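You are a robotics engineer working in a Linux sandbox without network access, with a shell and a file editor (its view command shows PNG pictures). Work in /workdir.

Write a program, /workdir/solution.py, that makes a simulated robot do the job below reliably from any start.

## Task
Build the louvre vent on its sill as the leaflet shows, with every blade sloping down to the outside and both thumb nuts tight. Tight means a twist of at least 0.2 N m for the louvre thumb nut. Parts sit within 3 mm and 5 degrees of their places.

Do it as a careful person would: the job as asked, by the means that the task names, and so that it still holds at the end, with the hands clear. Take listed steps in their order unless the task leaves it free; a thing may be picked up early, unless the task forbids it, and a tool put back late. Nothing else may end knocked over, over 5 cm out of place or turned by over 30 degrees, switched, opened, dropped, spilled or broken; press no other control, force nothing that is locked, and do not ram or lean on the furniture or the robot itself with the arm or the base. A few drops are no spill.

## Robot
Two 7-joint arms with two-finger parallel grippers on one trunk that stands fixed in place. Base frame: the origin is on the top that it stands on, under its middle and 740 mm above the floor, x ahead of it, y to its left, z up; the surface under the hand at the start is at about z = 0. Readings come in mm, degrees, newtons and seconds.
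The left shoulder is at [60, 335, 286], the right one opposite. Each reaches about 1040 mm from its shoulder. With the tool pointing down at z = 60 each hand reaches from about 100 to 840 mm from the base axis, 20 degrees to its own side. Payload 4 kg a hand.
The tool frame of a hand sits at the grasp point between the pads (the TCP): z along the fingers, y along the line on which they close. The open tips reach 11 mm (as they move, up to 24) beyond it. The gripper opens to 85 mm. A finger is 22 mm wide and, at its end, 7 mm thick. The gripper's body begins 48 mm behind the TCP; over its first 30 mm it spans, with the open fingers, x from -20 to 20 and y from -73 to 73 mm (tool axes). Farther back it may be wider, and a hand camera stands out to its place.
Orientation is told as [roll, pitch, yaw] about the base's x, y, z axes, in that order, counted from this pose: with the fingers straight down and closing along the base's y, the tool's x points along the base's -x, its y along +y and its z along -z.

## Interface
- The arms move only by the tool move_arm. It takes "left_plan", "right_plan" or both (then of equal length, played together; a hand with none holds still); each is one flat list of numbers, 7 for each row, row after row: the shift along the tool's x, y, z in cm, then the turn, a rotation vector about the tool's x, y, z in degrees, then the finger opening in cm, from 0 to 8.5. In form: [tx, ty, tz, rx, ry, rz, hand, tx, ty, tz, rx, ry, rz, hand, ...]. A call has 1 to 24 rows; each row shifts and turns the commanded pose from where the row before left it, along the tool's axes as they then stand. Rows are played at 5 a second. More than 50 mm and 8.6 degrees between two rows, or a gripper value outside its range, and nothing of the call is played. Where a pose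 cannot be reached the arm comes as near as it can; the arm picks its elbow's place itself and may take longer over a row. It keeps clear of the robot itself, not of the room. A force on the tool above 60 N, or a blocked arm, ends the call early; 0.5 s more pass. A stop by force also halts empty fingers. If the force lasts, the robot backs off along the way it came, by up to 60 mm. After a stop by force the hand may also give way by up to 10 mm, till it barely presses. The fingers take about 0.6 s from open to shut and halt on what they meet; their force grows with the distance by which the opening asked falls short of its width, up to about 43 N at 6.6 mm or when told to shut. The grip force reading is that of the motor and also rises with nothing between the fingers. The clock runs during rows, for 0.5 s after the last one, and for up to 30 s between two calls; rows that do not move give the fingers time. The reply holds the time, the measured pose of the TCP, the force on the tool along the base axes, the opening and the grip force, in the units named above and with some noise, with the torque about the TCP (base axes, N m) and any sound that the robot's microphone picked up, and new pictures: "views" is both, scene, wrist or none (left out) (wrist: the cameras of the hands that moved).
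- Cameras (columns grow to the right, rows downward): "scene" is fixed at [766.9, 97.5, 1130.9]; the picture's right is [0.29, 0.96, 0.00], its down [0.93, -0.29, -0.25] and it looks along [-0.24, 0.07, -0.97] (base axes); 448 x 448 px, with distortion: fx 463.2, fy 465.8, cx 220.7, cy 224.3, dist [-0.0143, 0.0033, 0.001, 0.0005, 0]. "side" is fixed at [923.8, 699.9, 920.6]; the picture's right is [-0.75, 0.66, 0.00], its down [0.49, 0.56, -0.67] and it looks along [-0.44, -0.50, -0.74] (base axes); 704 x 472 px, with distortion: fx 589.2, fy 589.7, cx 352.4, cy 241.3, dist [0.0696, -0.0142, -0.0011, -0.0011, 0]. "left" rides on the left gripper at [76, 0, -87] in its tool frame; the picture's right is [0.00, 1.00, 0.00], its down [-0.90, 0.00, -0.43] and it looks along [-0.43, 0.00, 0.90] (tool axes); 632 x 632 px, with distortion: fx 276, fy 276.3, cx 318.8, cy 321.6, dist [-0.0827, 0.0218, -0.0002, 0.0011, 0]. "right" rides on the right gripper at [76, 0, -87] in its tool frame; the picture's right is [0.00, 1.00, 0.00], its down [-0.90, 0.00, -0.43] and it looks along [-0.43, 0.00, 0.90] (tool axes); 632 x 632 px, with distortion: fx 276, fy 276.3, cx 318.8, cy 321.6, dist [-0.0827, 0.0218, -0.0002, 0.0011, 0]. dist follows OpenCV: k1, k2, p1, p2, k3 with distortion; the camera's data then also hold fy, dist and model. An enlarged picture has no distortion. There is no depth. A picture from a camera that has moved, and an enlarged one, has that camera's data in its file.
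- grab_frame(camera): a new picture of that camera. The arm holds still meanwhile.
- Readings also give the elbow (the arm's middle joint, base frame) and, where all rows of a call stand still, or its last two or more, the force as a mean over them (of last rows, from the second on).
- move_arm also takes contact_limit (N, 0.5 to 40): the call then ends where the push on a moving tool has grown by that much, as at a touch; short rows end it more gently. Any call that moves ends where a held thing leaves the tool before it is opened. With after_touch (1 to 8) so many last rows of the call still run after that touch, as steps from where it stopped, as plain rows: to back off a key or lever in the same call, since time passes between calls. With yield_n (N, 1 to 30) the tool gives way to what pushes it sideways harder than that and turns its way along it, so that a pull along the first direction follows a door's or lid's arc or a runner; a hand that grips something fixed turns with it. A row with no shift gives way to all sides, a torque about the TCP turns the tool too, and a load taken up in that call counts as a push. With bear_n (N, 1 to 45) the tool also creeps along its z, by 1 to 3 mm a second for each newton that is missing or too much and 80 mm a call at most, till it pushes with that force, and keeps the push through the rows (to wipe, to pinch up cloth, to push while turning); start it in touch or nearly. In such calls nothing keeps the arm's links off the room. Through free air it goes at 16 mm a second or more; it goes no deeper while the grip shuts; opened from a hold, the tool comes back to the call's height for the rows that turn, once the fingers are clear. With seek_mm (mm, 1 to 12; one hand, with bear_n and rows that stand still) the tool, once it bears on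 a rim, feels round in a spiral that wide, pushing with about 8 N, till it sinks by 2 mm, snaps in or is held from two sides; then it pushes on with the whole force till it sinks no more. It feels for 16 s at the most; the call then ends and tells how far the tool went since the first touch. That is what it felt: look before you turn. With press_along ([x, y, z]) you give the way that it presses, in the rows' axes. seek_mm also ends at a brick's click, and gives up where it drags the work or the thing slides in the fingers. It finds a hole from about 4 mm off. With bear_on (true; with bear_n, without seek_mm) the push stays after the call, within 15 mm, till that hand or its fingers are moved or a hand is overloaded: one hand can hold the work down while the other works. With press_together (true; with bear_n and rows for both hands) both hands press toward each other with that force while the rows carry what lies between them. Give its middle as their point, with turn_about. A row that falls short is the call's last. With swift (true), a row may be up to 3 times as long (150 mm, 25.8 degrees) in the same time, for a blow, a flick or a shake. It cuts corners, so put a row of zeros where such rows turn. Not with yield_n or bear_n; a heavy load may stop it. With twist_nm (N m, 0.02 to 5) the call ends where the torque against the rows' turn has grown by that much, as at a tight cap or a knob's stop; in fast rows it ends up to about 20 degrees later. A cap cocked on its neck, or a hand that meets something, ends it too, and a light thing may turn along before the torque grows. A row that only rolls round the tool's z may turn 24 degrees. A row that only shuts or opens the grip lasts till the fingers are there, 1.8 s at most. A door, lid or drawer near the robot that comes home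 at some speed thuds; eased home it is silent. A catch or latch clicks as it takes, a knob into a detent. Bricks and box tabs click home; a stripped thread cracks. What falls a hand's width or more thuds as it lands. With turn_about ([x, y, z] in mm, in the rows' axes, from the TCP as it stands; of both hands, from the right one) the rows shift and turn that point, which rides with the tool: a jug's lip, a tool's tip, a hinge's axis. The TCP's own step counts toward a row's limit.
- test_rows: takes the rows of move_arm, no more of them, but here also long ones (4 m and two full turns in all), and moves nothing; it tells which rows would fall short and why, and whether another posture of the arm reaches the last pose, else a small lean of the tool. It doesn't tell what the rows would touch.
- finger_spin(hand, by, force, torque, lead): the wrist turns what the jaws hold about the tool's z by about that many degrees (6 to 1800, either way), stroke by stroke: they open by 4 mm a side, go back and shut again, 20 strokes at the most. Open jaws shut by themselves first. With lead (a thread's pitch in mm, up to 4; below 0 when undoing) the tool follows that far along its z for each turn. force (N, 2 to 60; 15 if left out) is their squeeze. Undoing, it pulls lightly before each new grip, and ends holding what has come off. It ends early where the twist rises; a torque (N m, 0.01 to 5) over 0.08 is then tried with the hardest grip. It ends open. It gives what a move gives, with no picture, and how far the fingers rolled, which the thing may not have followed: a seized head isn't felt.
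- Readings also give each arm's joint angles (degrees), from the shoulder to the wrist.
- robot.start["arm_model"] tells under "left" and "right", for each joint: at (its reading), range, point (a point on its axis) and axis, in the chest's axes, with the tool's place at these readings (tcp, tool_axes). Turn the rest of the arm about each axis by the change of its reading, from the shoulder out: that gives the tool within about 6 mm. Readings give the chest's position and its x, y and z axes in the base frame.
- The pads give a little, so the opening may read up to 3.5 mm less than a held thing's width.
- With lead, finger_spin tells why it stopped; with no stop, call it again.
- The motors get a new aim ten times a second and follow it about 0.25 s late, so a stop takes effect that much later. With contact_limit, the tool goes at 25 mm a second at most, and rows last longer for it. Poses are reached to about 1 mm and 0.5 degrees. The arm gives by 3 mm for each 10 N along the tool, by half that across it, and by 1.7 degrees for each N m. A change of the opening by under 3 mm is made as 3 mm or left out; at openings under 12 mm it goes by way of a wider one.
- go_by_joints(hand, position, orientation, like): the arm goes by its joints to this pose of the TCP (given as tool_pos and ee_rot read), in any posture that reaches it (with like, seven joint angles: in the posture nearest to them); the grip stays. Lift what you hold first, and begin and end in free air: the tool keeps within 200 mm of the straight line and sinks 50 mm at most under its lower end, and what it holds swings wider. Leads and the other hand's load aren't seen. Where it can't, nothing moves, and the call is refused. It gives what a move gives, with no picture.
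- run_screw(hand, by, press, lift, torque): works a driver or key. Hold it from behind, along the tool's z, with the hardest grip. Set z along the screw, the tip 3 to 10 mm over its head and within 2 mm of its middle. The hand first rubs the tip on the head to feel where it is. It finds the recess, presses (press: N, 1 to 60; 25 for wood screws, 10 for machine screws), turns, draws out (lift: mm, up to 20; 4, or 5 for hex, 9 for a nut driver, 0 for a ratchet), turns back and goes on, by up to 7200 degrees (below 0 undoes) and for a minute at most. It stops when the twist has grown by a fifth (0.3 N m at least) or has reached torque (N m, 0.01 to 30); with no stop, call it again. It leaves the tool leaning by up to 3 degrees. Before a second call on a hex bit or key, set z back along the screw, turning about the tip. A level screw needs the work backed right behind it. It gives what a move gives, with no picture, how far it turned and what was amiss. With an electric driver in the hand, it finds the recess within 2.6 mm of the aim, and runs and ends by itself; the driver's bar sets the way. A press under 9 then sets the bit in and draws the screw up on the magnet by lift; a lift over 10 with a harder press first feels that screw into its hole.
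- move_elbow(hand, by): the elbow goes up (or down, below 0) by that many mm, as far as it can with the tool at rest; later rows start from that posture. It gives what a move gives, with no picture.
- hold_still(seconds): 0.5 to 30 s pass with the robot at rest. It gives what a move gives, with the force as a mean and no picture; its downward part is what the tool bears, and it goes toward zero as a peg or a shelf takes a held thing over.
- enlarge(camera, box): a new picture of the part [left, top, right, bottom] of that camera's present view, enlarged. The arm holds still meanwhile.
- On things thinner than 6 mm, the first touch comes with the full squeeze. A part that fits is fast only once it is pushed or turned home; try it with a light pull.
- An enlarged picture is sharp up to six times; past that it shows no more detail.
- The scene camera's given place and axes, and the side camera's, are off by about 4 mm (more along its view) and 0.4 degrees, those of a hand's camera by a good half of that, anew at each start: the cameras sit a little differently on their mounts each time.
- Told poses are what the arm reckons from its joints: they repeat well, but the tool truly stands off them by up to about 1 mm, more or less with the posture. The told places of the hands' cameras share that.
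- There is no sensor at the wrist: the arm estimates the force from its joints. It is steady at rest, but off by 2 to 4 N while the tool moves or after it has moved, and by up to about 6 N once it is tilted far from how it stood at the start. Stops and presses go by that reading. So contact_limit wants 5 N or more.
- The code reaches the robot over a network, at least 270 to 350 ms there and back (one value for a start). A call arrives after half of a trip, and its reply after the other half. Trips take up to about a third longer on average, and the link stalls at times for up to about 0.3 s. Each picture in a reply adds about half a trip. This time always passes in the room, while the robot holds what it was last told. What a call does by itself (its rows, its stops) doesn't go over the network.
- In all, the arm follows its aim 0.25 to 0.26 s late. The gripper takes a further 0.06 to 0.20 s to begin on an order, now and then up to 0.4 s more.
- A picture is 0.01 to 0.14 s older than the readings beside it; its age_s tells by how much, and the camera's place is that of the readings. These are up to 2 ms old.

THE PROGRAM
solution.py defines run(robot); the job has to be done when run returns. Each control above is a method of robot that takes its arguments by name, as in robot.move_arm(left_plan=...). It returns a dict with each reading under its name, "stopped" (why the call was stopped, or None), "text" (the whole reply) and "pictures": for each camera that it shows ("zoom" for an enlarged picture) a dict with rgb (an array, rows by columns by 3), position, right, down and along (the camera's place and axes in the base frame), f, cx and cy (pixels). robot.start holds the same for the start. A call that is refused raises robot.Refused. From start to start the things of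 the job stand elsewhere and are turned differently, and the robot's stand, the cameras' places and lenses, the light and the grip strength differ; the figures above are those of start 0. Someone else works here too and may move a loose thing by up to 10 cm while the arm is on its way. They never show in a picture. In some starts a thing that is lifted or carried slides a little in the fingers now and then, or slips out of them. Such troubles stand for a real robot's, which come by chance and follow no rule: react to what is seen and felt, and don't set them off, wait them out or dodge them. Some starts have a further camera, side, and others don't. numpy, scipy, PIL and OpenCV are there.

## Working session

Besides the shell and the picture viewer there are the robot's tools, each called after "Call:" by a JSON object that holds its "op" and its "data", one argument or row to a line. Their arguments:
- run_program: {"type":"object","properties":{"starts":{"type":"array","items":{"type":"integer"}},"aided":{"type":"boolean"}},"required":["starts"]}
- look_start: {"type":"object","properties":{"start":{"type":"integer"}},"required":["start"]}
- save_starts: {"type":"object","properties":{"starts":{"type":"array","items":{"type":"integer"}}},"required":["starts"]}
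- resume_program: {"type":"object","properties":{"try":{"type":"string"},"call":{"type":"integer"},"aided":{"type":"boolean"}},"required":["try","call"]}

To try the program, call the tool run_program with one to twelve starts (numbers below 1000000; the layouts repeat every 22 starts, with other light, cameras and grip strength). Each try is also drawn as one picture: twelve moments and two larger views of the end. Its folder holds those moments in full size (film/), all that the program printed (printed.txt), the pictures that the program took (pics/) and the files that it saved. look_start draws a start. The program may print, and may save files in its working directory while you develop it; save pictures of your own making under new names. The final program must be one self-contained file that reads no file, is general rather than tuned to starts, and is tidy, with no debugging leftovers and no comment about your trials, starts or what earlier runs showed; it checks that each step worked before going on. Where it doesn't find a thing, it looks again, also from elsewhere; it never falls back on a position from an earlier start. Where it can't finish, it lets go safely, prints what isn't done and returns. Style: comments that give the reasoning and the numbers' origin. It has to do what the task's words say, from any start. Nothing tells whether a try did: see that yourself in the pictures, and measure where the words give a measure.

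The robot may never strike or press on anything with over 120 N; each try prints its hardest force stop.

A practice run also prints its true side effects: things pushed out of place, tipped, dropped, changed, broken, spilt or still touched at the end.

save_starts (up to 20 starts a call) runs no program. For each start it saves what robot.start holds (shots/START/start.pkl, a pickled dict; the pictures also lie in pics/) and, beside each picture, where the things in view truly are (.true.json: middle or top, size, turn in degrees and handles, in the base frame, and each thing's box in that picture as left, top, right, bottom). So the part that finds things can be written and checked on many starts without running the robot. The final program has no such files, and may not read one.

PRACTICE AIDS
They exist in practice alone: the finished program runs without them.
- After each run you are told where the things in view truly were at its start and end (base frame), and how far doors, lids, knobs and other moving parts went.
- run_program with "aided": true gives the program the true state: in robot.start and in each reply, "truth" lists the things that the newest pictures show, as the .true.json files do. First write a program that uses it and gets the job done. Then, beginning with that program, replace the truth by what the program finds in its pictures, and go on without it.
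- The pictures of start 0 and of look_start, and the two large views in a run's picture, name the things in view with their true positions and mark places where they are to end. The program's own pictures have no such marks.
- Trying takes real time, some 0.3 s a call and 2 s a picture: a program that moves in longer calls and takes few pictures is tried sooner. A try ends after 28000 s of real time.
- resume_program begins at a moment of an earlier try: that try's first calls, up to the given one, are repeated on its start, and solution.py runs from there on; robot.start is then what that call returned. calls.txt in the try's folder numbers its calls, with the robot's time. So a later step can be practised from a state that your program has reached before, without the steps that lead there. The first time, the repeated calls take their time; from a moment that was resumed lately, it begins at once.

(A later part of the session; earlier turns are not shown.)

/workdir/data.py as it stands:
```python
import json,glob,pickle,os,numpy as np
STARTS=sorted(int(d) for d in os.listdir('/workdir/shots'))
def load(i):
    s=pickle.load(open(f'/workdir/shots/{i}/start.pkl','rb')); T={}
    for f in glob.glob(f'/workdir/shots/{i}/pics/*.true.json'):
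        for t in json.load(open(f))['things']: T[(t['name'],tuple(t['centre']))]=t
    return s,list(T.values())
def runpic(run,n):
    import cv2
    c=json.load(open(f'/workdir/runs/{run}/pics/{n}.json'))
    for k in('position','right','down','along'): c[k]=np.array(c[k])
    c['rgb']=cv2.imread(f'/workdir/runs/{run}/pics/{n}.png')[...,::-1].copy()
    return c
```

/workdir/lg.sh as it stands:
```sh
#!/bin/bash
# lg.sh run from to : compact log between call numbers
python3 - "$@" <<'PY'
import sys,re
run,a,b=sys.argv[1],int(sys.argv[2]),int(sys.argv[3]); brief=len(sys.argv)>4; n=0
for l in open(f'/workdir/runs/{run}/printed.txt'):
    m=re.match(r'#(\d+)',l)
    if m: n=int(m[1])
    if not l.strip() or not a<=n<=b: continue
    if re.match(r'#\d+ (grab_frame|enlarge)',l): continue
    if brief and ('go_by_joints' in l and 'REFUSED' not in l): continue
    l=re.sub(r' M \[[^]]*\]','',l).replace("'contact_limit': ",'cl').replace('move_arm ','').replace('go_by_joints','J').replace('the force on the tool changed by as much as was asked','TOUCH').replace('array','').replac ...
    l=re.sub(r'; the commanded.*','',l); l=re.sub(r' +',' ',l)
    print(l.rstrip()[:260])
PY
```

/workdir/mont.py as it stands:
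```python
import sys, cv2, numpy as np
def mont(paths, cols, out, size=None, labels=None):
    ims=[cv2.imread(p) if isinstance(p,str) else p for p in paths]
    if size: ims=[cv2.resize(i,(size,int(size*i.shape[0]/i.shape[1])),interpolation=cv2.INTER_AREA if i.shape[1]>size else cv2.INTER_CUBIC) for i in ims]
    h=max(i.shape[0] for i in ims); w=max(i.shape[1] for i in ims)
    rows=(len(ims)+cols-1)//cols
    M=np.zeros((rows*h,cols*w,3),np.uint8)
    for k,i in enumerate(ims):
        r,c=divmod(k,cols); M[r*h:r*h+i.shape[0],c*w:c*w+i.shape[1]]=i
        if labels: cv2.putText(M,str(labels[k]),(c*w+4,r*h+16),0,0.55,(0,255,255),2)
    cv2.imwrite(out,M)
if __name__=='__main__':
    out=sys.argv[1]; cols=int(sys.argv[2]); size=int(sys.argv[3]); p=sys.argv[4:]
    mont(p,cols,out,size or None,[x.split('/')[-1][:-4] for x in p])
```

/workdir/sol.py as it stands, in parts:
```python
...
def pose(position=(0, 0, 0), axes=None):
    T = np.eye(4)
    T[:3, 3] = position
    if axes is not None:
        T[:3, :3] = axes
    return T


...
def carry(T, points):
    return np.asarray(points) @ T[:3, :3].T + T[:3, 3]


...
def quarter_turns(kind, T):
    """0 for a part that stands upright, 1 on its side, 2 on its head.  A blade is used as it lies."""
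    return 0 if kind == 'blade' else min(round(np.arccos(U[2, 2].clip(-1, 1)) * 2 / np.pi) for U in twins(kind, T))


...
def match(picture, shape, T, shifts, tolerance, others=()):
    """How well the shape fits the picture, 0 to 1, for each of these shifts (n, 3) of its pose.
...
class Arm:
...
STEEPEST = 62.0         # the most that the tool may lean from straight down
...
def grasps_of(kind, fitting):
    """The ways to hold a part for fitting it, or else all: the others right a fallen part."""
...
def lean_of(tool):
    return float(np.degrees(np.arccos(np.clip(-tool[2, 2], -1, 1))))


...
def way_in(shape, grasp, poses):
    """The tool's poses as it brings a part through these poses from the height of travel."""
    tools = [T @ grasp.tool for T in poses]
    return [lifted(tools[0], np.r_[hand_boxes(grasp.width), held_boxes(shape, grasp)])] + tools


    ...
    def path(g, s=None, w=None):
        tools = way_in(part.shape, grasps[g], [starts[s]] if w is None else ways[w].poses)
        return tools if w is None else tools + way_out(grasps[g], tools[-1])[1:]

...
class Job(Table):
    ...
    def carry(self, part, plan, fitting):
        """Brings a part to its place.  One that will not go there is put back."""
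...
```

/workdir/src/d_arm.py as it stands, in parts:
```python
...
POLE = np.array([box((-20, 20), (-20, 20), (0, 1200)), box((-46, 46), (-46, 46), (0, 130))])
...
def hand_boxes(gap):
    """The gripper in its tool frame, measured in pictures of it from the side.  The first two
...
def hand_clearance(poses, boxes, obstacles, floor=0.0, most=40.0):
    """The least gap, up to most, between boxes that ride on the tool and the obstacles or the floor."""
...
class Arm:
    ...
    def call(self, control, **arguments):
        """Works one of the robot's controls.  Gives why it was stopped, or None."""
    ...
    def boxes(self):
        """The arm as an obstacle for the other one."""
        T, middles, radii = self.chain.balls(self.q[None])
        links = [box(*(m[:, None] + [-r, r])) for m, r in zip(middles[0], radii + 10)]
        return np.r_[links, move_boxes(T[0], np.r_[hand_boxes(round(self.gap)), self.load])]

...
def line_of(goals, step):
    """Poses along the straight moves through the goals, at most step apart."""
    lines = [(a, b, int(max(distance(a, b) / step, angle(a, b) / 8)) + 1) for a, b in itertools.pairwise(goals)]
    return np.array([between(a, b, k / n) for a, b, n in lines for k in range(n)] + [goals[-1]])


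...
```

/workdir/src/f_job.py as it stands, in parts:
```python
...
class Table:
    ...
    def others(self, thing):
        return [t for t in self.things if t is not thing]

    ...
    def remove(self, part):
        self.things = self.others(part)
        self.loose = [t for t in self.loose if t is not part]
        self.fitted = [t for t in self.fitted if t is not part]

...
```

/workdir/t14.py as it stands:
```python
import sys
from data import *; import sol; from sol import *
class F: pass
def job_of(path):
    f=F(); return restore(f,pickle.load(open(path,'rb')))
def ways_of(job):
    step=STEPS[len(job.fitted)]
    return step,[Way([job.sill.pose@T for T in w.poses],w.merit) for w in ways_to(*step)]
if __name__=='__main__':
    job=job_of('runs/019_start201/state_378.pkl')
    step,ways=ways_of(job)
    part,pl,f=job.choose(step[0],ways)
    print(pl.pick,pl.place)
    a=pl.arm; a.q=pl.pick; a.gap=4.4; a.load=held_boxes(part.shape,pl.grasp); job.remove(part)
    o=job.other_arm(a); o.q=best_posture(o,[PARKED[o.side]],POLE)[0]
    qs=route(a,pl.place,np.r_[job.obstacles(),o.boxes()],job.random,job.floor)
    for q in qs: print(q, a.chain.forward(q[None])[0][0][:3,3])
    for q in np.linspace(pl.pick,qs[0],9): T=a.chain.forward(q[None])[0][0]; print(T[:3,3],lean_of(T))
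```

View /workdir/v/a.png

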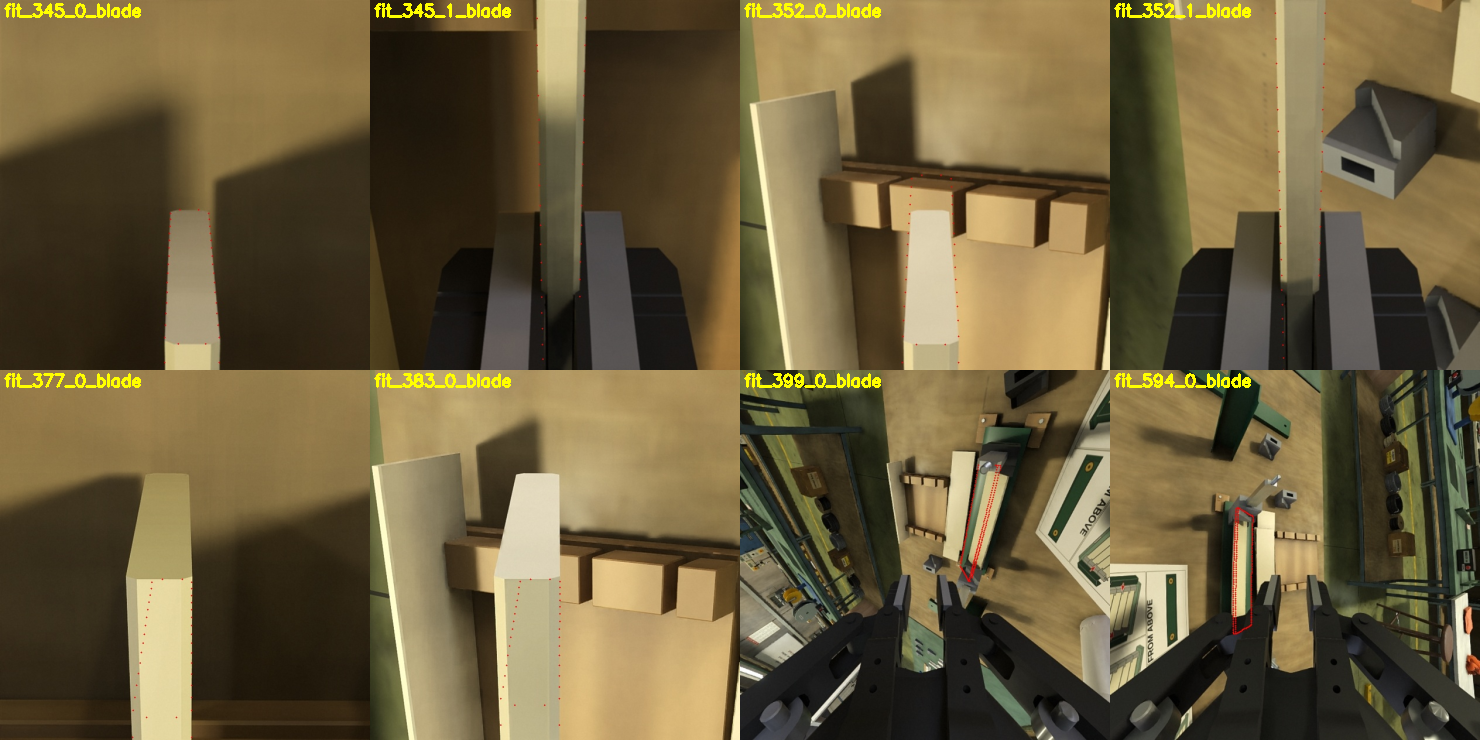

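```bash
cd /workdir && R=runs/022_start342; ls $R/pics/*.png | wc -l; ls $R/pics/*.png | xargs -n1 basename | tr '\n' ' ' | cut -c1-2500; grep -n "" $R/calls.txt | sed -n '378,402p' | cut -c1-150; cat t18.py | head -30
```

```text
270
000_left.png 000_right.png 000_scene.png 000_side.png 009_left.png 011_left.png 017_right.png 019_right.png 025_left.png 028_left.png 033_left.png 036_left.png 043_right.png 049_right.png 056_right.png 061_right.png 066_left.png 069_left.png 073_left.png 077_left.png 079_zoom.png 082_zoom.png 086_zoom.png 090_zoom.png 096_right.png 099_right.png 109_right.png 111_right.png 115_right.png 119_right.png 121_zoom.png 123_zoom.png 127_zoom.png 131_zoom.png 133_right.png 135_right.png 146_right.png 148_right.png 152_right.png 155_right.png 158_zoom.png 160_zoom.png 163_zoom.png 167_zoom.png 170_right.png 172_right.png 179_right.png 180_zoom.png 189_right.png 191_right.png 198_right.png 199_zoom.png 210_left.png 212_left.png 222_left.png 224_left.png 227_left.png 229_left.png 231_zoom.png 234_zoom.png 237_zoom.png 239_zoom.png 241_left.png 243_left.png 249_left.png 250_zoom.png 258_left.png 262_left.png 264_left.png 269_left.png 270_zoom.png 279_left.png 284_right.png 287_right.png 290_zoom.png 291_zoom.png 300_left.png 302_left.png 306_left.png 308_left.png 310_zoom.png 312_zoom.png 315_zoom.png 318_zoom.png 324_right.png 326_right.png 329_zoom.png 330_zoom.png 335_right.png 336_zoom.png 337_zoom.png 344_right.png 349_left.png 351_left.png 357_left.png 358_zoom.png 366_left.png 369_left.png 371_left.png 378_left.png 379_zoom.png 387_left.png 392_right.png 394_right.png 398_zoom.png 399_zoom.png 405_right.png 406_zoom.png 407_zoom.png 409_right.png 410_zoom.png 411_zoom.png 416_right.png 417_zoom.png 418_zoom.png 428_left.png 430_left.png 433_zoom.png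 434_zoom.png 438_left.png 439_zoom.png 440_zoom.png 447_left.png 448_zoom.png 449_zoom.png 457_left.png 459_zoom.png 461_zoom.png 464_zoom.png 466_left.png 468_left.png 471_left.png 473_left.png 476_left.png 478_left.png 480_left.png 482_left.png 484_left.png 486_left.png 490_right.png 492_right.png 494_right.png 496_right.png 498_right.png 500_right.png 504_left.png 506_left.png 509_zoom.png 510_zoom.png 515_left.png 516_zoom.png 517_zoom.png 519_left.png 520_zoom.png 521_zoom.png 524_left.png 525_zoom.png 526_zoom.png 533_zoom.png 535_zoom.png 538_zoom.png 540_zoom.png 542_zoom.png 544_zoom.png 547_zoom.png 549_zoom.png 551_left.png 553_left.png 555_left.png 557_left.png 559_left.png 561_left.png 565_right.png 567_right.png 569_right.png 571_right.png 573_right.png 575_right.png 579_left.png 582_left.png 585_zoom.png 586_zoom.png 590_left.png 591_zoom.png 592_zoom.png 594_left.png 595_zoom.png 596_zoom.png 599_lef
378:378 1517.2 s move_arm
379:379 1520.5 s go_by_joints
380:380 1523.7 s go_by_joints
381:381 1524.0 s grab_frame
382:382 1524.6 s enlarge
383:383 1525.1 s enlarge
384:384 1531.2 s move_arm
385:385 1533.0 s move_arm
386:386 1535.2 s move_arm
387:387 1536.5 s move_arm
388:388 1542.4 s move_arm
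389:389 1543.5 s go_by_joints
390:390 1543.8 s grab_frame
391:391 1544.5 s enlarge
392:392 1545.0 s enlarge
393:393 1551.2 s move_arm
394:394 1554.4 s move_arm
395:395 1556.3 s move_arm
396:396 1558.5 s move_arm
397:397 1560.6 s move_arm
398:398 1567.0 s move_arm
399:399 1567.3 s grab_frame
400:400 1571.8 s go_by_joints
401:401 1572.1 s enlarge
402:402 1580.9 s go_by_joints
from t14 import *
from mont import mont
import os,re
def pics_by_call(run):
    """my call number -> picture name"""
    calls=[int(m[1]) for l in open(f'runs/{run}/printed.txt') if (m:=re.match(r'#(\d+) (grab_frame|enlarge)',l))]
    names=sorted((f[:-4] for f in os.listdir(f'runs/{run}/pics') if f.endswith('.png') and not f.startswith('000')),key=lambda n:int(n.split('_')[0]))
    assert len(calls)==len(names),(len(calls),len(names))
    return dict(zip(calls,names))
def draw(p,sh,T,others=(),col=(0,0,255),im=None):
    im=p.rgb[...,::-1].copy() if im is None else im
    for u,v in edge_samples(p,sh,T,others)[1]:
        if abs(u)<3000 and abs(v)<3000: cv2.circle(im,(int(round(u)),int(round(v))),1,col,-1)
    return im
def pic(run,job,n,armname=None):
    name=pics_by_call(run)[n]
    if armname is None:
        for l in open(f'runs/{run}/printed.txt'):
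            if l.startswith(f'#{n} '): armname=l.split()[2]
    arm=job.arms[armname=='right']
    return Picture(runpic(run,name),arm.wood,arm.fix)
if __name__=='__main__':
    run='021_start254'; job=job_of(f'runs/{run}/state_384.pkl')
    b=[t for t in job.loose if t.kind=='blade'][0]
    ims=[]
    for n in (387,389):
        p=pic(run,job,n); 
        s,T=home_in([p],b.shape,b.pose,Z,(X,Y),4,2); print(s,apart(b.pose,T))
        print([round(float(x),2) for x in match(p,b.shape,b.pose,np.outer(np.arange(-6,7),b.pose[:3,0]),0.5)])
        ims.append(draw(p,b.shape,b.pose))
```

```bash
cd /workdir && cat > pv.py <<'EOF'
# pv.py RUN cols size call[:x0,y0,x1,y1] ... -> v/a.png
import sys,os,re,cv2,numpy as np
run,cols,size=sys.argv[1],int(sys.argv[2]),int(sys.argv[3])
calls=[int(m[1]) for l in open(f'runs/{run}/printed.txt') if (m:=re.match(r'#(\d+) (grab_frame|enlarge)',l))]
names=sorted((f for f in os.listdir(f'runs/{run}/pics') if f.endswith('.png') and not f.startswith('000')),key=lambda n:int(n.split('_')[0]))
by=dict(zip(calls,names)); ims=[]
if os.path.exists('v/a.png'): os.remove('v/a.png')
for a in sys.argv[4:]:
    n,*c=a.split(':')
    if n[0]=='f':
        import glob; im=cv2.imread(sorted(glob.glob(f'runs/{run}/fit_{n[1:]}*'))[0])
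    else: im=cv2.imread(f'runs/{run}/pics/{by[int(n)]}')
    if c: x0,y0,x1,y1=map(int,c[0].split(',')); im=im[y0:y1,x0:x1]
    im=cv2.resize(im,(size,size),interpolation=cv2.INTER_AREA if im.shape[0]>size else cv2.INTER_CUBIC)
    cv2.putText(im,a,(4,16),0,0.5,(0,255,255),1); ims.append(im)
while len(ims)%cols: ims.append(np.zeros_like(ims[0]))
cv2.imwrite('v/a.png',np.vstack([np.hstack(ims[k:k+cols]) for k in range(0,len(ims),cols)]))
EOF
./lg.sh 022_start342 367 376 | cut -c1-170; python3 pv.py 022_start342 3 490 371 373 381:200,80,520,400 390:200,80,520,400 399:200,80,520,400 401
```

```text
#367 1467s right {cl14} [532.4,163.7,260.8] [-0.2,-15.1,92.7] F [-2.2,0.5,-1.9] gap 20.7 0.0
setback: the blade did not get to its place
=== fitted 5 at call 367
=== fitted 5 at call 367
 PLAN ('blade',0,1) blade True left 0.23 lean 15.0 37.7 [532.08 192.1 30.5 ]
#368 1477s J right {'dq': 1} [560.7,-472.9,347.9] [-6.5,2.5,137.4] F [-0.6,2.3,-1.6] gap 20.7 0.1
#369 1483s J right {'dq': 11} [116.5,-655.6,380.3] [-0.2,0.0,179.9] F [0.2,0.0,-0.9] gap 20.7 0.0
#370 1493s J left {'dq': 0} [531.1,220.2,282.1] [-0.2,-14.9,-87.5] F [-0.8,-0.7,0.4] gap 56.3 0.1
 locate blade 0.8 0.98 [-1.66 -0.56 -0. -0. -0. -0.15]
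#372 1501s left {cl14} [530.3,219.5,112.3] [0.1,-14.9,-87.2] F [-0.6,-2.7,2.9] gap 20.4 0.0
 locate blade 0.81 0.85 [-4.17 -0.22 0. -0. 0. 0.01]
#374 1505s left {cl14} [531.3,214.8,56.8] [0.1,-14.9,-87.2] F [-1.6,-1.3,1.0] gap 20.4 0.0
#375 1506s left {} [530.8,214.3,57.7] [0.0,-15.3,-87.3] F [-2.1,-0.7,2.0] gap 4.5 25.4
```

View /workdir/v/a.png

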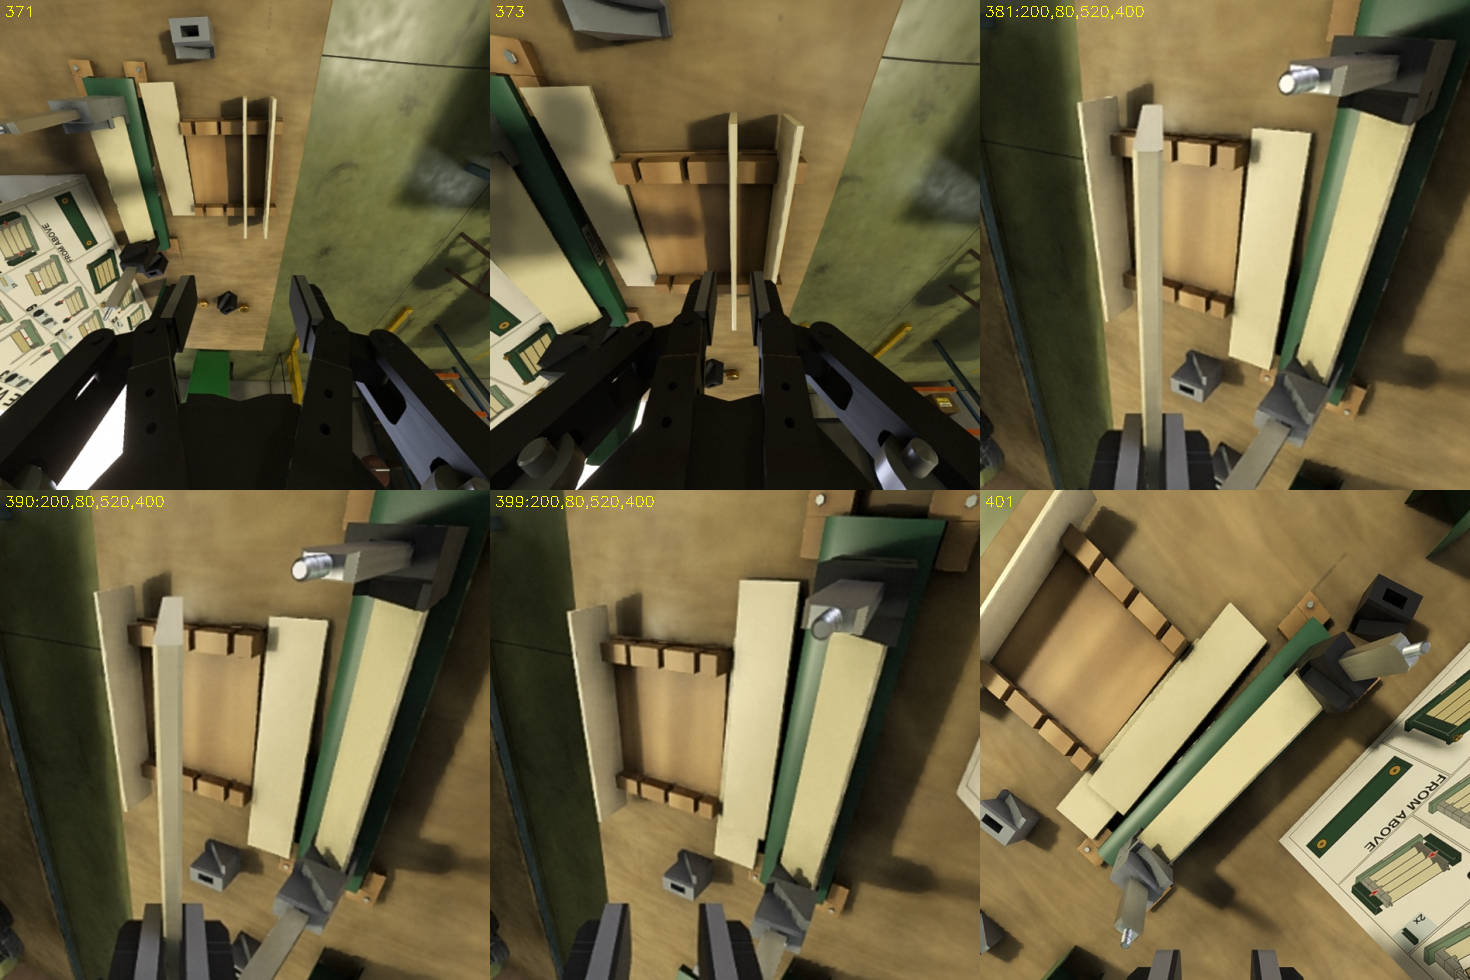

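```bash
cd /workdir && ./lg.sh 022_start342 545 600 | cut -c1-170 | grep -v "^#5[4-6].* J"; grep -n "^#58[0-9] \(grab\|enl\)" runs/022_start342/printed.txt; python3 pv.py 022_start342 3 490 f581_0 f587_0 f587_1 585 594:100,180,420,500 f573_0
```

```text
 seated blade 0.26 0.38 [ 0.21 -6.26 4.29 -8.16 0.3 0.12]
 hunt blade [(0.63,[417.0,166.0,11.0])]
#570 2112s J left {'dq': 2} [396.7,97.3,272.4] [7.4,-19.1,44.2] F [-0.1,-0.8,-0.4] gap 20.7 0.2
#572 2120s J left {'dq': 2} [437.4,234.3,272.4] [7.5,-18.9,-135.8] F [-0.7,-0.5,0.9] gap 20.7 0.0
 identify blade [0.6,0.64,0.39,0.12,0.64] 0.73 [417.04 166.16 10.7 ] [-0.05 1. 0.05] [-1. -0.05 0.02]
=== fitted 5 at call 573
 PLAN ('blade',0,1) blade True left 0.28 lean 30.0 44.81 [568.33 193.91 30.5 ]
#574 2137s J left {'dq': 0} [568.3,201.9,279.9] [0.0,30.0,92.7] F [-0.3,-0.6,-0.1] gap 20.7 0.1
 locate blade 0.83 1.0 [-1.05 -0.63 0. 0. -0. -0.03]
#576 2145s left {cl14} [566.2,199.3,110.9] [0.1,30.0,92.7] F [-0.2,-2.8,1.6] gap 20.7 0.0
 locate blade 0.6 1.0 [-0.53 0.19 0. -0. 0. 0. ]
#578 2149s left {cl14} [567.6,200.0,55.7] [0.0,30.0,92.7] F [-1.2,-1.8,2.8] gap 20.7 0.0
#579 2150s left {} [567.5,200.0,55.8] [0.0,30.0,92.6] F [-1.2,-1.7,3.0] gap 4.5 25.5
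 held blade 0.97 [-0.31 0.57 -1.53 0.02 0.45 -0.05]
#582 2161s left {cl14} [566.8,200.5,281.6] [0.0,29.9,92.6] F [-0.5,-2.2,-0.1] gap 4.5 25.6
#583 2164s J left {'dq': 0} [317.4,175.2,390.3] [18.4,20.2,10.6] F [0.4,-1.5,-1.4] gap 4.5 25.7
#584 2168s J left {'dq': 1} [339.3,161.7,273.0] [38.9,24.2,-71.9] F [1.9,-0.6,0.5] gap 4.5 25.9
 frame 0.44 [-0.26 0.91 -0.22 0.13 0.02 -0.11]
 held blade 0.97 [-0.61 0.55 -1.05 0.06 0.71 -0.12]
 slide [0.31 0.03 0.48 0.04 0.26 0.07]
#588 2175s left {cl14} [336.3,162.5,144.8] [38.9,24.3,-71.8] F [-0.5,-3.0,-1.3] gap 4.5 25.4
#589 2179s left {cl8} [337.3,161.8,112.1] [39.1,23.6,-72.1] F [0.8,-1.4,0.2] gap 4.5 26.3
#590 2181s left {cl8} [338.9,162.3,108.1] [39.7,23.5,-71.8] F [2.2,-1.4,1.5] gap 4.5 25.8 stopped in row 5 (left hand): TOUCH
 at seat [-0.33 4.52 0.87 0.98 -0.24 0.08]
#591 2182s left {} [339.2,161.9,108.0] [39.5,23.5,-71.7] F [-1.0,1.0,-1.4] gap 20.7 0.1
#592 2185s left {cl14} [321.5,145.9,129.1] [38.7,23.6,-72.2] F [-0.9,0.3,-0.5] gap 20.7 0.0
#593 2191s left {cl14} [324.4,146.6,267.5] [38.7,23.6,-72.2] F [-0.3,-1.5,-1.1] gap 20.7 0.1
 frame 0.89 [-0.99 -0.25 0.23 0.03 0.06 -0.08]
 seated blade 0.35 0.75 [-0.2 -0.1 3.63 -6.84 0.46 0.37]
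setback: the blade is not seen in its place
=== fitted 5 at call 594
#595 2199s J left {'dq': 2} [306.1,214.2,344.8] [0.1,8.0,135.1] F [-1.4,-0.4,1.2] gap 20.7 0.1
#597 2208s J left {'dq': 2} [330.3,237.9,342.7] [-7.4,-19.1,-44.5] F [-2.0,-1.7,2.4] gap 20.7 0.0
#599 2216s J left {'dq': 3} [344.4,175.4,331.9] [0.9,-5.3,155.9] F [-0.5,-0.7,1.4] gap 20.7 0.0
#600 2223s J left {'dq': 1} [350.6,59.2,328.8] [24.2,-6.4,0.5] F [0.9,-0.7,-1.9] gap 20.7 0.0
795:#580 enlarge left
796:#581 enlarge left
801:#585 grab_frame left
803:#586 enlarge left
804:#587 enlarge left
```

View /workdir/v/a.png

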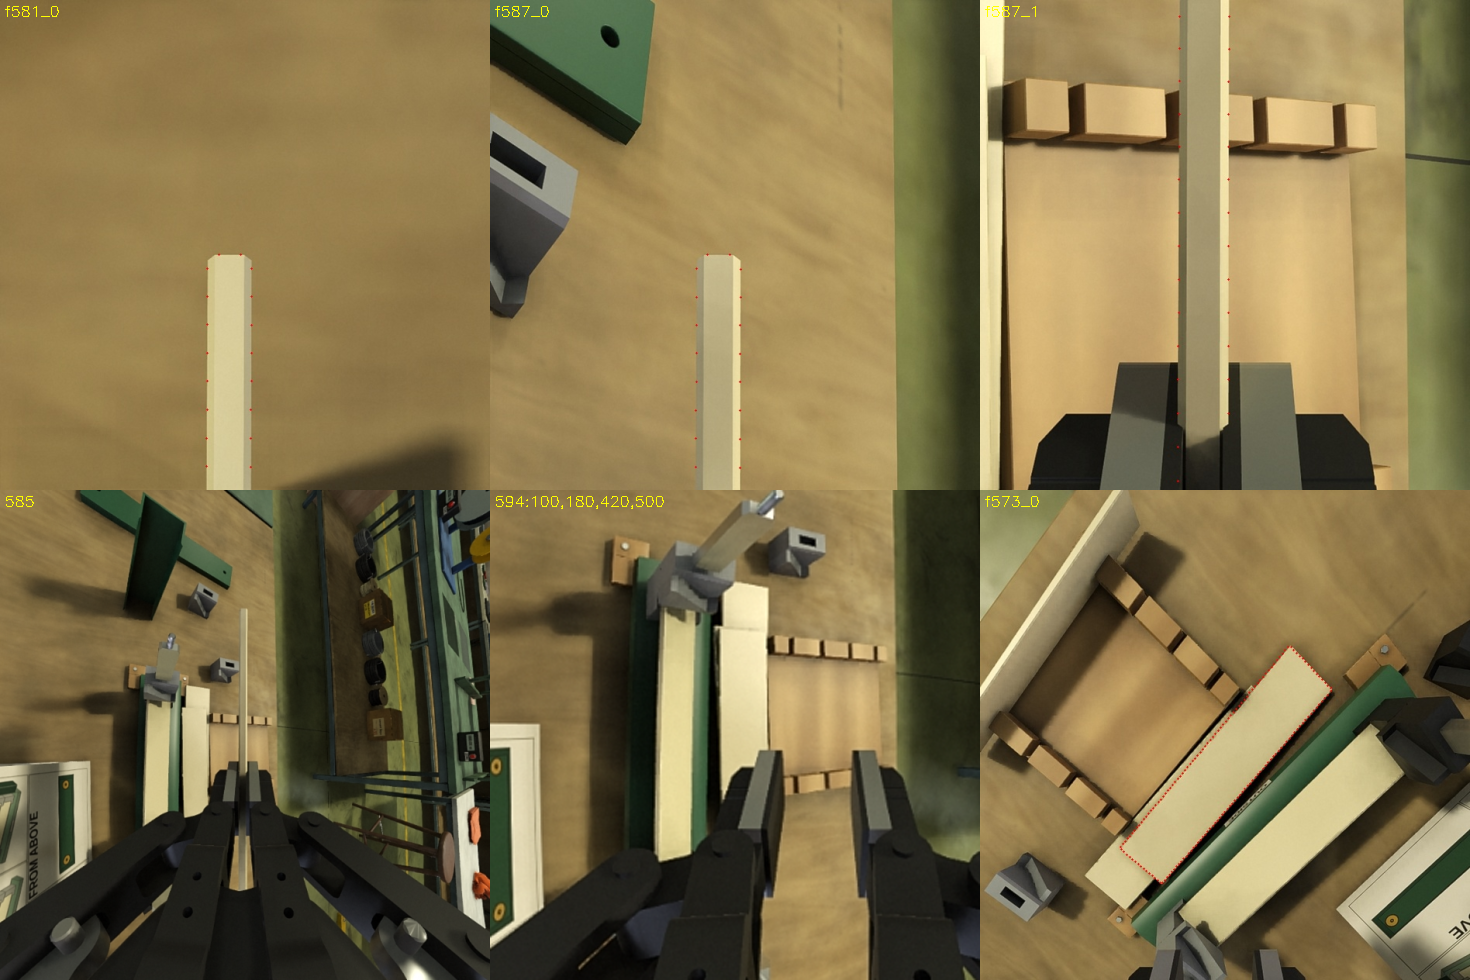

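```bash
cd /workdir && cat > t25.py <<'EOF'
# blade placements: moment about the closing axis and lengthwise force on the way down
import glob,re,sys,numpy as np
from scipy.spatial.transform import Rotation as R
np.set_printoptions(precision=2,suppress=True,linewidth=200)
for f in sorted(sum((glob.glob(f'runs/{a}*/printed.txt') for a in sys.argv[1:]),[])):
    L=[l for l in open(f) if l.strip()]
    for k,l in enumerate(L):
        if not l.strip().startswith('at seat'): continue
        nxt=next((m for m in L[k:k+14] if 'seated' in m),'')
        if 'seated blade' not in nxt: continue
        rows=[m for m in L[k-3:k] if 'move_arm' in m]; out=[]
        for m in rows:
            p,r,F,M=(np.array(eval(x)) for x in re.findall(r'\[[^]]*\]',m)[:4]); A=R.from_euler('xyz',r,degrees=True).as_matrix()@np.diag([-1,1,-1])
            y=A[:,1]*np.sign(A[2,1]); along=np.cross(y,[0,0,1]); along/=np.linalg.norm(along)
            out.append((M@y,F@along,p@along,F@y))
        o=np.array(out); 
        lean=np.degrees(np.arcsin(A[:,2]@along))
        print(f[5:17],rows[0].split()[0],'lean %3.0f'%lean,'dM',(o[1:,0]-o[0,0]),'dFl',(o[1:,1]-o[0,1]).round(1),'dl',(o[1:,2]-o[0,2]).round(1),'dFn',(o[1:,3]-o[0,3]).round(1),'| seat',np.array([float(x) for x in re.findall(r'-?\d+\.\d*',l)])[:3].round(1),nxt.split('[')[0].split()[2:], 'T' if 'stopped' in rows[-1] else '')
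EOF
python3 t25.py 019 021 022
```

```text
019_start201 #210 lean  -0 dM [0.1  0.19] dFl [ 1.1 -0.6] dl [-1.2 -0.4] dFn [-1.4  3.3] | seat [0.2 0.9 1.7] ['0.77', '0.98'] 
019_start201 #271 lean   0 dM [0.22 0.09] dFl [1.5 1.1] dl [2.8 1.9] dFn [0.3 1.3] | seat [0.5 0.4 0.2] ['0.72', '1.0'] 
019_start201 #333 lean  -0 dM [-0.14 -0.15] dFl [-0.3 -1.6] dl [-0.7 -0.5] dFn [-1.2  1.5] | seat [-0.5  0.4  0.6] ['0.62', '0.99'] 
019_start201 #411 lean  -0 dM [0.09 0.54] dFl [0.6 1.6] dl [-0.8 -0.2] dFn [-1.6 -0.2] | seat [-0.3  0.3  0.3] ['0.48', '0.99'] 
021_start244 #112 lean   0 dM [0.21 0.43] dFl [1.9 0.4] dl [-0.4  1.2] dFn [-2.6  1.3] | seat [-0.3  0.6  1.2] ['0.73', '0.99'] 
021_start244 #174 lean   0 dM [-0.24  0.01] dFl [-1.5 -1.8] dl [-0.4  0.6] dFn [-1.6  2.8] | seat [0.4 0.7 1. ] ['0.69', '1.0'] 
021_start244 #250 lean   1 dM [0.02 0.19] dFl [-1.6 -1.4] dl [1.5 1.2] dFn [0.9 3.2] | seat [0.8 0.6 0.9] ['0.64', '1.0'] 
021_start244 #313 lean   0 dM [-0.31  0.02] dFl [-1.4 -0.2] dl [1.7 1.5] dFn [-0.2  1.5] | seat [0.6 0.4 0.5] ['0.48', '1.0'] 
021_start248 #180 lean   1 dM [-0.18 -0.03] dFl [-1.8 -1.6] dl [-1.1 -1. ] dFn [ 0.4 -0.2] | seat [ 1.3 -0.2  1.6] ['0.71', '0.95'] T
021_start248 #258 lean   0 dM [-0.11  0.04] dFl [-0.6  1.7] dl [ 0.5 -0.6] dFn [-1.2  0.7] | seat [ 1.  -0.3  1.1] ['0.64', '0.97'] 
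021_start248 #327 lean   1 dM [-0.11  0.08] dFl [-0.6 -1.5] dl [1.6 0.8] dFn [-0.3  2.6] | seat [0.2 0.4 0.3] ['0.53', '0.99'] 
021_start248 #388 lean  -0 dM [0.23 0.64] dFl [0.2 1.5] dl [-1.  -1.8] dFn [0.1 0.8] | seat [1.2 0.4 0.3] ['0.52', '0.98'] 
021_start249 #160 lean  -1 dM [-0.16  0.25] dFl [-1.6  1.1] dl [0.6 0.4] dFn [-1.   0.3] | seat [-0.4 -0.7  1.2] ['0.67', '0.83'] T
021_start249 #219 lean  -1 dM [-0.09 -0.32] dFl [0.2 1.1] dl [ 0.2 -0.7] dFn [0.4 2.8] | seat [0.5 0.  1. ] ['0.66', '0.94'] 
021_start249 #280 lean  -1 dM [-0.27 -0.2 ] dFl [-1.6  0.1] dl [ 0.1 -0.3] dFn [ 0.1 -0.7] | seat [ 0.3 -0.2  1.5] ['0.5', '0.98'] T
021_start254 #114 lean  -0 dM [0.04 0.12] dFl [-0.2  1.8] dl [ 0.  -0.2] dFn [0.1 1. ] | seat [0.  1.  2.4] ['0.58', '0.91'] 
021_start254 #175 lean -15 dM [0.04 0.1 ] dFl [0.8 0. ] dl [-0.3  0.6] dFn [-1.3  2. ] | seat [ 0.3 -0.4 -0.4] ['0.49', '0.95'] 
021_start254 #236 lean -16 dM [-0.09  0.1 ] dFl [-1.6 -0.5] dl [ 0.4 -0.4] dFn [-0.8 -2.6] | seat [0.8 0.7 3.3] ['0.54', '0.97'] T
021_start254 #407 lean -13 dM [-0.07 -0.35] dFl [0.4 0.1] dl [4.1 8.4] dFn [0.9 6. ] | seat [ 1.6  1.8 -0. ] ['0.21', '0.56'] 
021_start257 #123 lean   0 dM [-0.19  0.1 ] dFl [-1.4 -1. ] dl [2.3 2.9] dFn [0.6 2.7] | seat [-1.  -1.2  0.7] ['0.52', '0.99'] 
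021_start257 #183 lean   0 dM [-0.15  0.23] dFl [-1.3 -0.8] dl [-0.4  0.4] dFn [-0.1  3.1] | seat [-0.3 -0.6  0.5] ['0.5', '0.99'] 
021_start257 #243 lean   0 dM [0.03 0.29] dFl [0.2 1.2] dl [-1.7 -0.2] dFn [-0.3  4.1] | seat [-0.7 -0.7  0.9] ['0.5', '1.0'] 
021_start257 #322 lean   0 dM [-0.09  0.05] dFl [-0.4 -1. ] dl [-1.3 -0.3] dFn [-0.3  1.8] | seat [-0.3 -0.6  1. ] ['0.4', '1.0'] 
021_start262 #119 lean   1 dM [-0.11  0.31] dFl [-0.6 -1. ] dl [0.2 0.3] dFn [-0.7  2.7] | seat [0.8 0.1 1.8] ['0.77', '0.98'] 
021_start262 #183 lean   1 dM [0.02 0.17] dFl [-0.7 -1.5] dl [-0.7 -0.2] dFn [0.7 3.4] | seat [ 0.2 -0.6  0.3] ['0.75', '1.0'] 
021_start262 #244 lean   0 dM [0.18 0.29] dFl [ 0.6 -0.2] dl [0.8 0.9] dFn [2.  3.1] | seat [-0.4 -0.4  0.6] ['0.63', '1.0'] 
021_start262 #304 lean   1 dM [-0.39  0.21] dFl [-2.4 -1.9] dl [0.9 0.6] dFn [1.7 3.9] | seat [-0.2 -0.4  0.6] ['0.49', '1.0'] 
022_start330 #669 lean   0 dM [0.51 0.25] dFl [2.8 0.9] dl [-0.8 -1.1] dFn [0.3 3. ] | seat [ 0.4  0.4 -0.3] ['0.43', '0.99'] 
022_start330 #732 lean -15 dM [ 0.1  -0.21] dFl [0.2 0.4] dl [1.3 3.4] dFn [-0.6  1.7] | seat [-0.6  0.4 -0.3] ['0.37', '0.99'] 
022_start331 #294 lean  -1 dM [-0.15  0.21] dFl [-0.9  1. ] dl [1.3 1.8] dFn [-0.8  1.9] | seat [-0.4 -0.5  1.9] ['0.75', '0.98'] T
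022_start331 #493 lean   0 dM [ 0.1  -0.09] dFl [ 1.1 -0.6] dl [2. 2.] dFn [0.3 3.2] | seat [-0.4 -0.4  0.3] ['0.77', '1.0'] 
022_start332 #443 lean  -0 dM [-0.06 -0.01] dFl [-1.1 -1.3] dl [-0.5 -0.2] dFn [0.8 1.8] | seat [-0.   0.5  0.1] ['0.66', '1.0'] 
022_start332 #577 lean  -0 dM [ 0.1  -0.05] dFl [ 0.9 -1.7] dl [-0.   0.2] dFn [-1.1  2.3] | seat [ 0.4  0.4 -0.2] ['0.65', '1.0'] 
022_start335 #251 lean   1 dM [ 0.09 -0.06] dFl [ 1.1 -0.6] dl [2.1 2.2] dFn [-0.1  0.5] | seat [0.5 0.6 0.8] ['0.62', '0.98'] 
022_start335 #316 lean  -0 dM [-0.12 -0.28] dFl [-0.4 -0.6] dl [1.8 2.2] dFn [0.5 1.3] | seat [-1.7 -0.6 -0.1] ['0.63', '1.0'] 
022_start342 #287 lean  -0 dM [ 0.13 -0.03] dFl [-0.3 -0.3] dl [-1.4 -1.3] dFn [0.4 1.3] | seat [ 0.2  0.4 -0.8] ['0.74', '0.84'] 
022_start342 #393 lean -14 dM [0.05 0.15] dFl [1.4 2.1] dl [0.  2.4] dFn [3.  5.4] | seat [ 1.2 -0.2 -0.6] ['0.21', '0.47'] 
022_start342 #467 lean  15 dM [-0.29] dFl [-1.6] dl [-0.2] dFn [-0.6] | seat [-0.9 -0.4 -0.5] ['0.26', '0.38'] 
022_start342 #540 lean -16 dM [0.07] dFl [0.9] dl [2.] dFn [0.] | seat [-0.3 -0.7 -0.4] ['0.26', '0.38'] 
022_start342 #588 lean -29 dM [-0.22 -0.42] dFl [-1.6 -1.6] dl [1.  0.5] dFn [1.9 3.8] | seat [-0.3  4.5  0.9] ['0.35', '0.75'] T
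022_start344 #271 lean   0 dM [-0.11  0.3 ] dFl [-1.  -0.1] dl [2.3 2.7] dFn [0.4 3.3] | seat [-1.2 -0.5  0.8] ['0.54', '0.99'] 
022_start344 #353 lean   0 dM [ 0.17 -0.03] dFl [0.5 0.1] dl [-0.7  0.2] dFn [0.1 3. ] | seat [-0.6 -0.4  0.2] ['0.56', '0.99'] 
```

```bash
cd /workdir && cat t14.py | head -20; cat > t26.py <<'EOF'
from t14 import *
np.set_printoptions(precision=2,suppress=True)
job=job_of('runs/022_start344/state_127.pkl')
part=[t for t in job.loose if t.kind=='black holder' and t.pose[2,2]<0.9][0]; print(part.pose, carry(part.pose,part.shape.corners)[:,2].min(), quarter_turns(part.kind,part.pose))
obst=np.concatenate([POLE]+[t.boxes() for t in job.others(part)])
for g in grasps_of(part.kind,False):
    T=part.pose@g.tool
    if lean_of(T)<STEEPEST:
        tools=way_in(part.shape,g,[part.pose]); poses=line_of(tools,14); b=hand_boxes(g.opening); pads=np.r_[b[:2],hand_boxes(g.width)[:2]]
        print(g.width,round(lean_of(T)),'floor %.1f'%hand_clearance(poses,pads,()).min(),'close %.1f'%hand_clearance(poses,pads,obst,-np.inf).min(),'wide %.1f'%hand_clearance(poses,b[2:],obst).min())
EOF
python3 t26.py | awk 'NR<6 || NR%2==0'
```

```text
import sys
from data import *; import sol; from sol import *
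class F: pass
def job_of(path):
    f=F(); return restore(f,pickle.load(open(path,'rb')))
def ways_of(job):
    step=STEPS[len(job.fitted)]
    return step,[Way([job.sill.pose@T for T in w.poses],w.merit) for w in ways_to(*step)]
if __name__=='__main__':
    job=job_of('runs/019_start201/state_378.pkl')
    step,ways=ways_of(job)
    part,pl,f=job.choose(step[0],ways)
    print(pl.pick,pl.place)
    a=pl.arm; a.q=pl.pick; a.gap=4.4; a.load=held_boxes(part.shape,pl.grasp); job.remove(part)
    o=job.other_arm(a); o.q=best_posture(o,[PARKED[o.side]],POLE)[0]
    qs=route(a,pl.place,np.r_[job.obstacles(),o.boxes()],job.random,job.floor)
    for q in qs: print(q, a.chain.forward(q[None])[0][0][:3,3])
    for q in np.linspace(pl.pick,qs[0],9): T=a.chain.forward(q[None])[0][0]; print(T[:3,3],lean_of(T))
[[   0.16   -0.56   -0.81  586.47]
 [  -0.42   -0.78    0.46 -126.56]
 [  -0.89    0.27   -0.36   28.24]
 [   0.      0.      0.      1.  ]] 0.46052585510783217 1
40 27 floor 1.2 close -24.8 wide -0.2
40 27 floor 1.2 close -24.8 wide -0.2
40 31 floor 0.7 close -24.2 wide 0.4
40 35 floor 0.2 close -23.5 wide 0.5
40 40 floor -0.2 close -22.6 wide -7.5
40 44 floor -0.7 close -21.7 wide -17.1
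40 49 floor -1.0 close -21.4 wide -21.0
40 54 floor -1.3 close -21.5 wide -19.6
40 58 floor -1.5 close -21.5 wide -28.2
40 55 floor -3.8 close -12.6 wide -0.1
40 41 floor -2.2 close -14.0 wide 1.3
40 28 floor -0.4 close -14.7 wide -1.5
40 18 floor 1.9 close -14.6 wide -1.7
40 17 floor 2.1 close -21.0 wide -3.0
40 27 floor -0.3 close -25.4 wide -2.7
40 40 floor -2.1 close -22.8 wide -9.2
40 54 floor -3.7 close -21.1 wide -19.8
```

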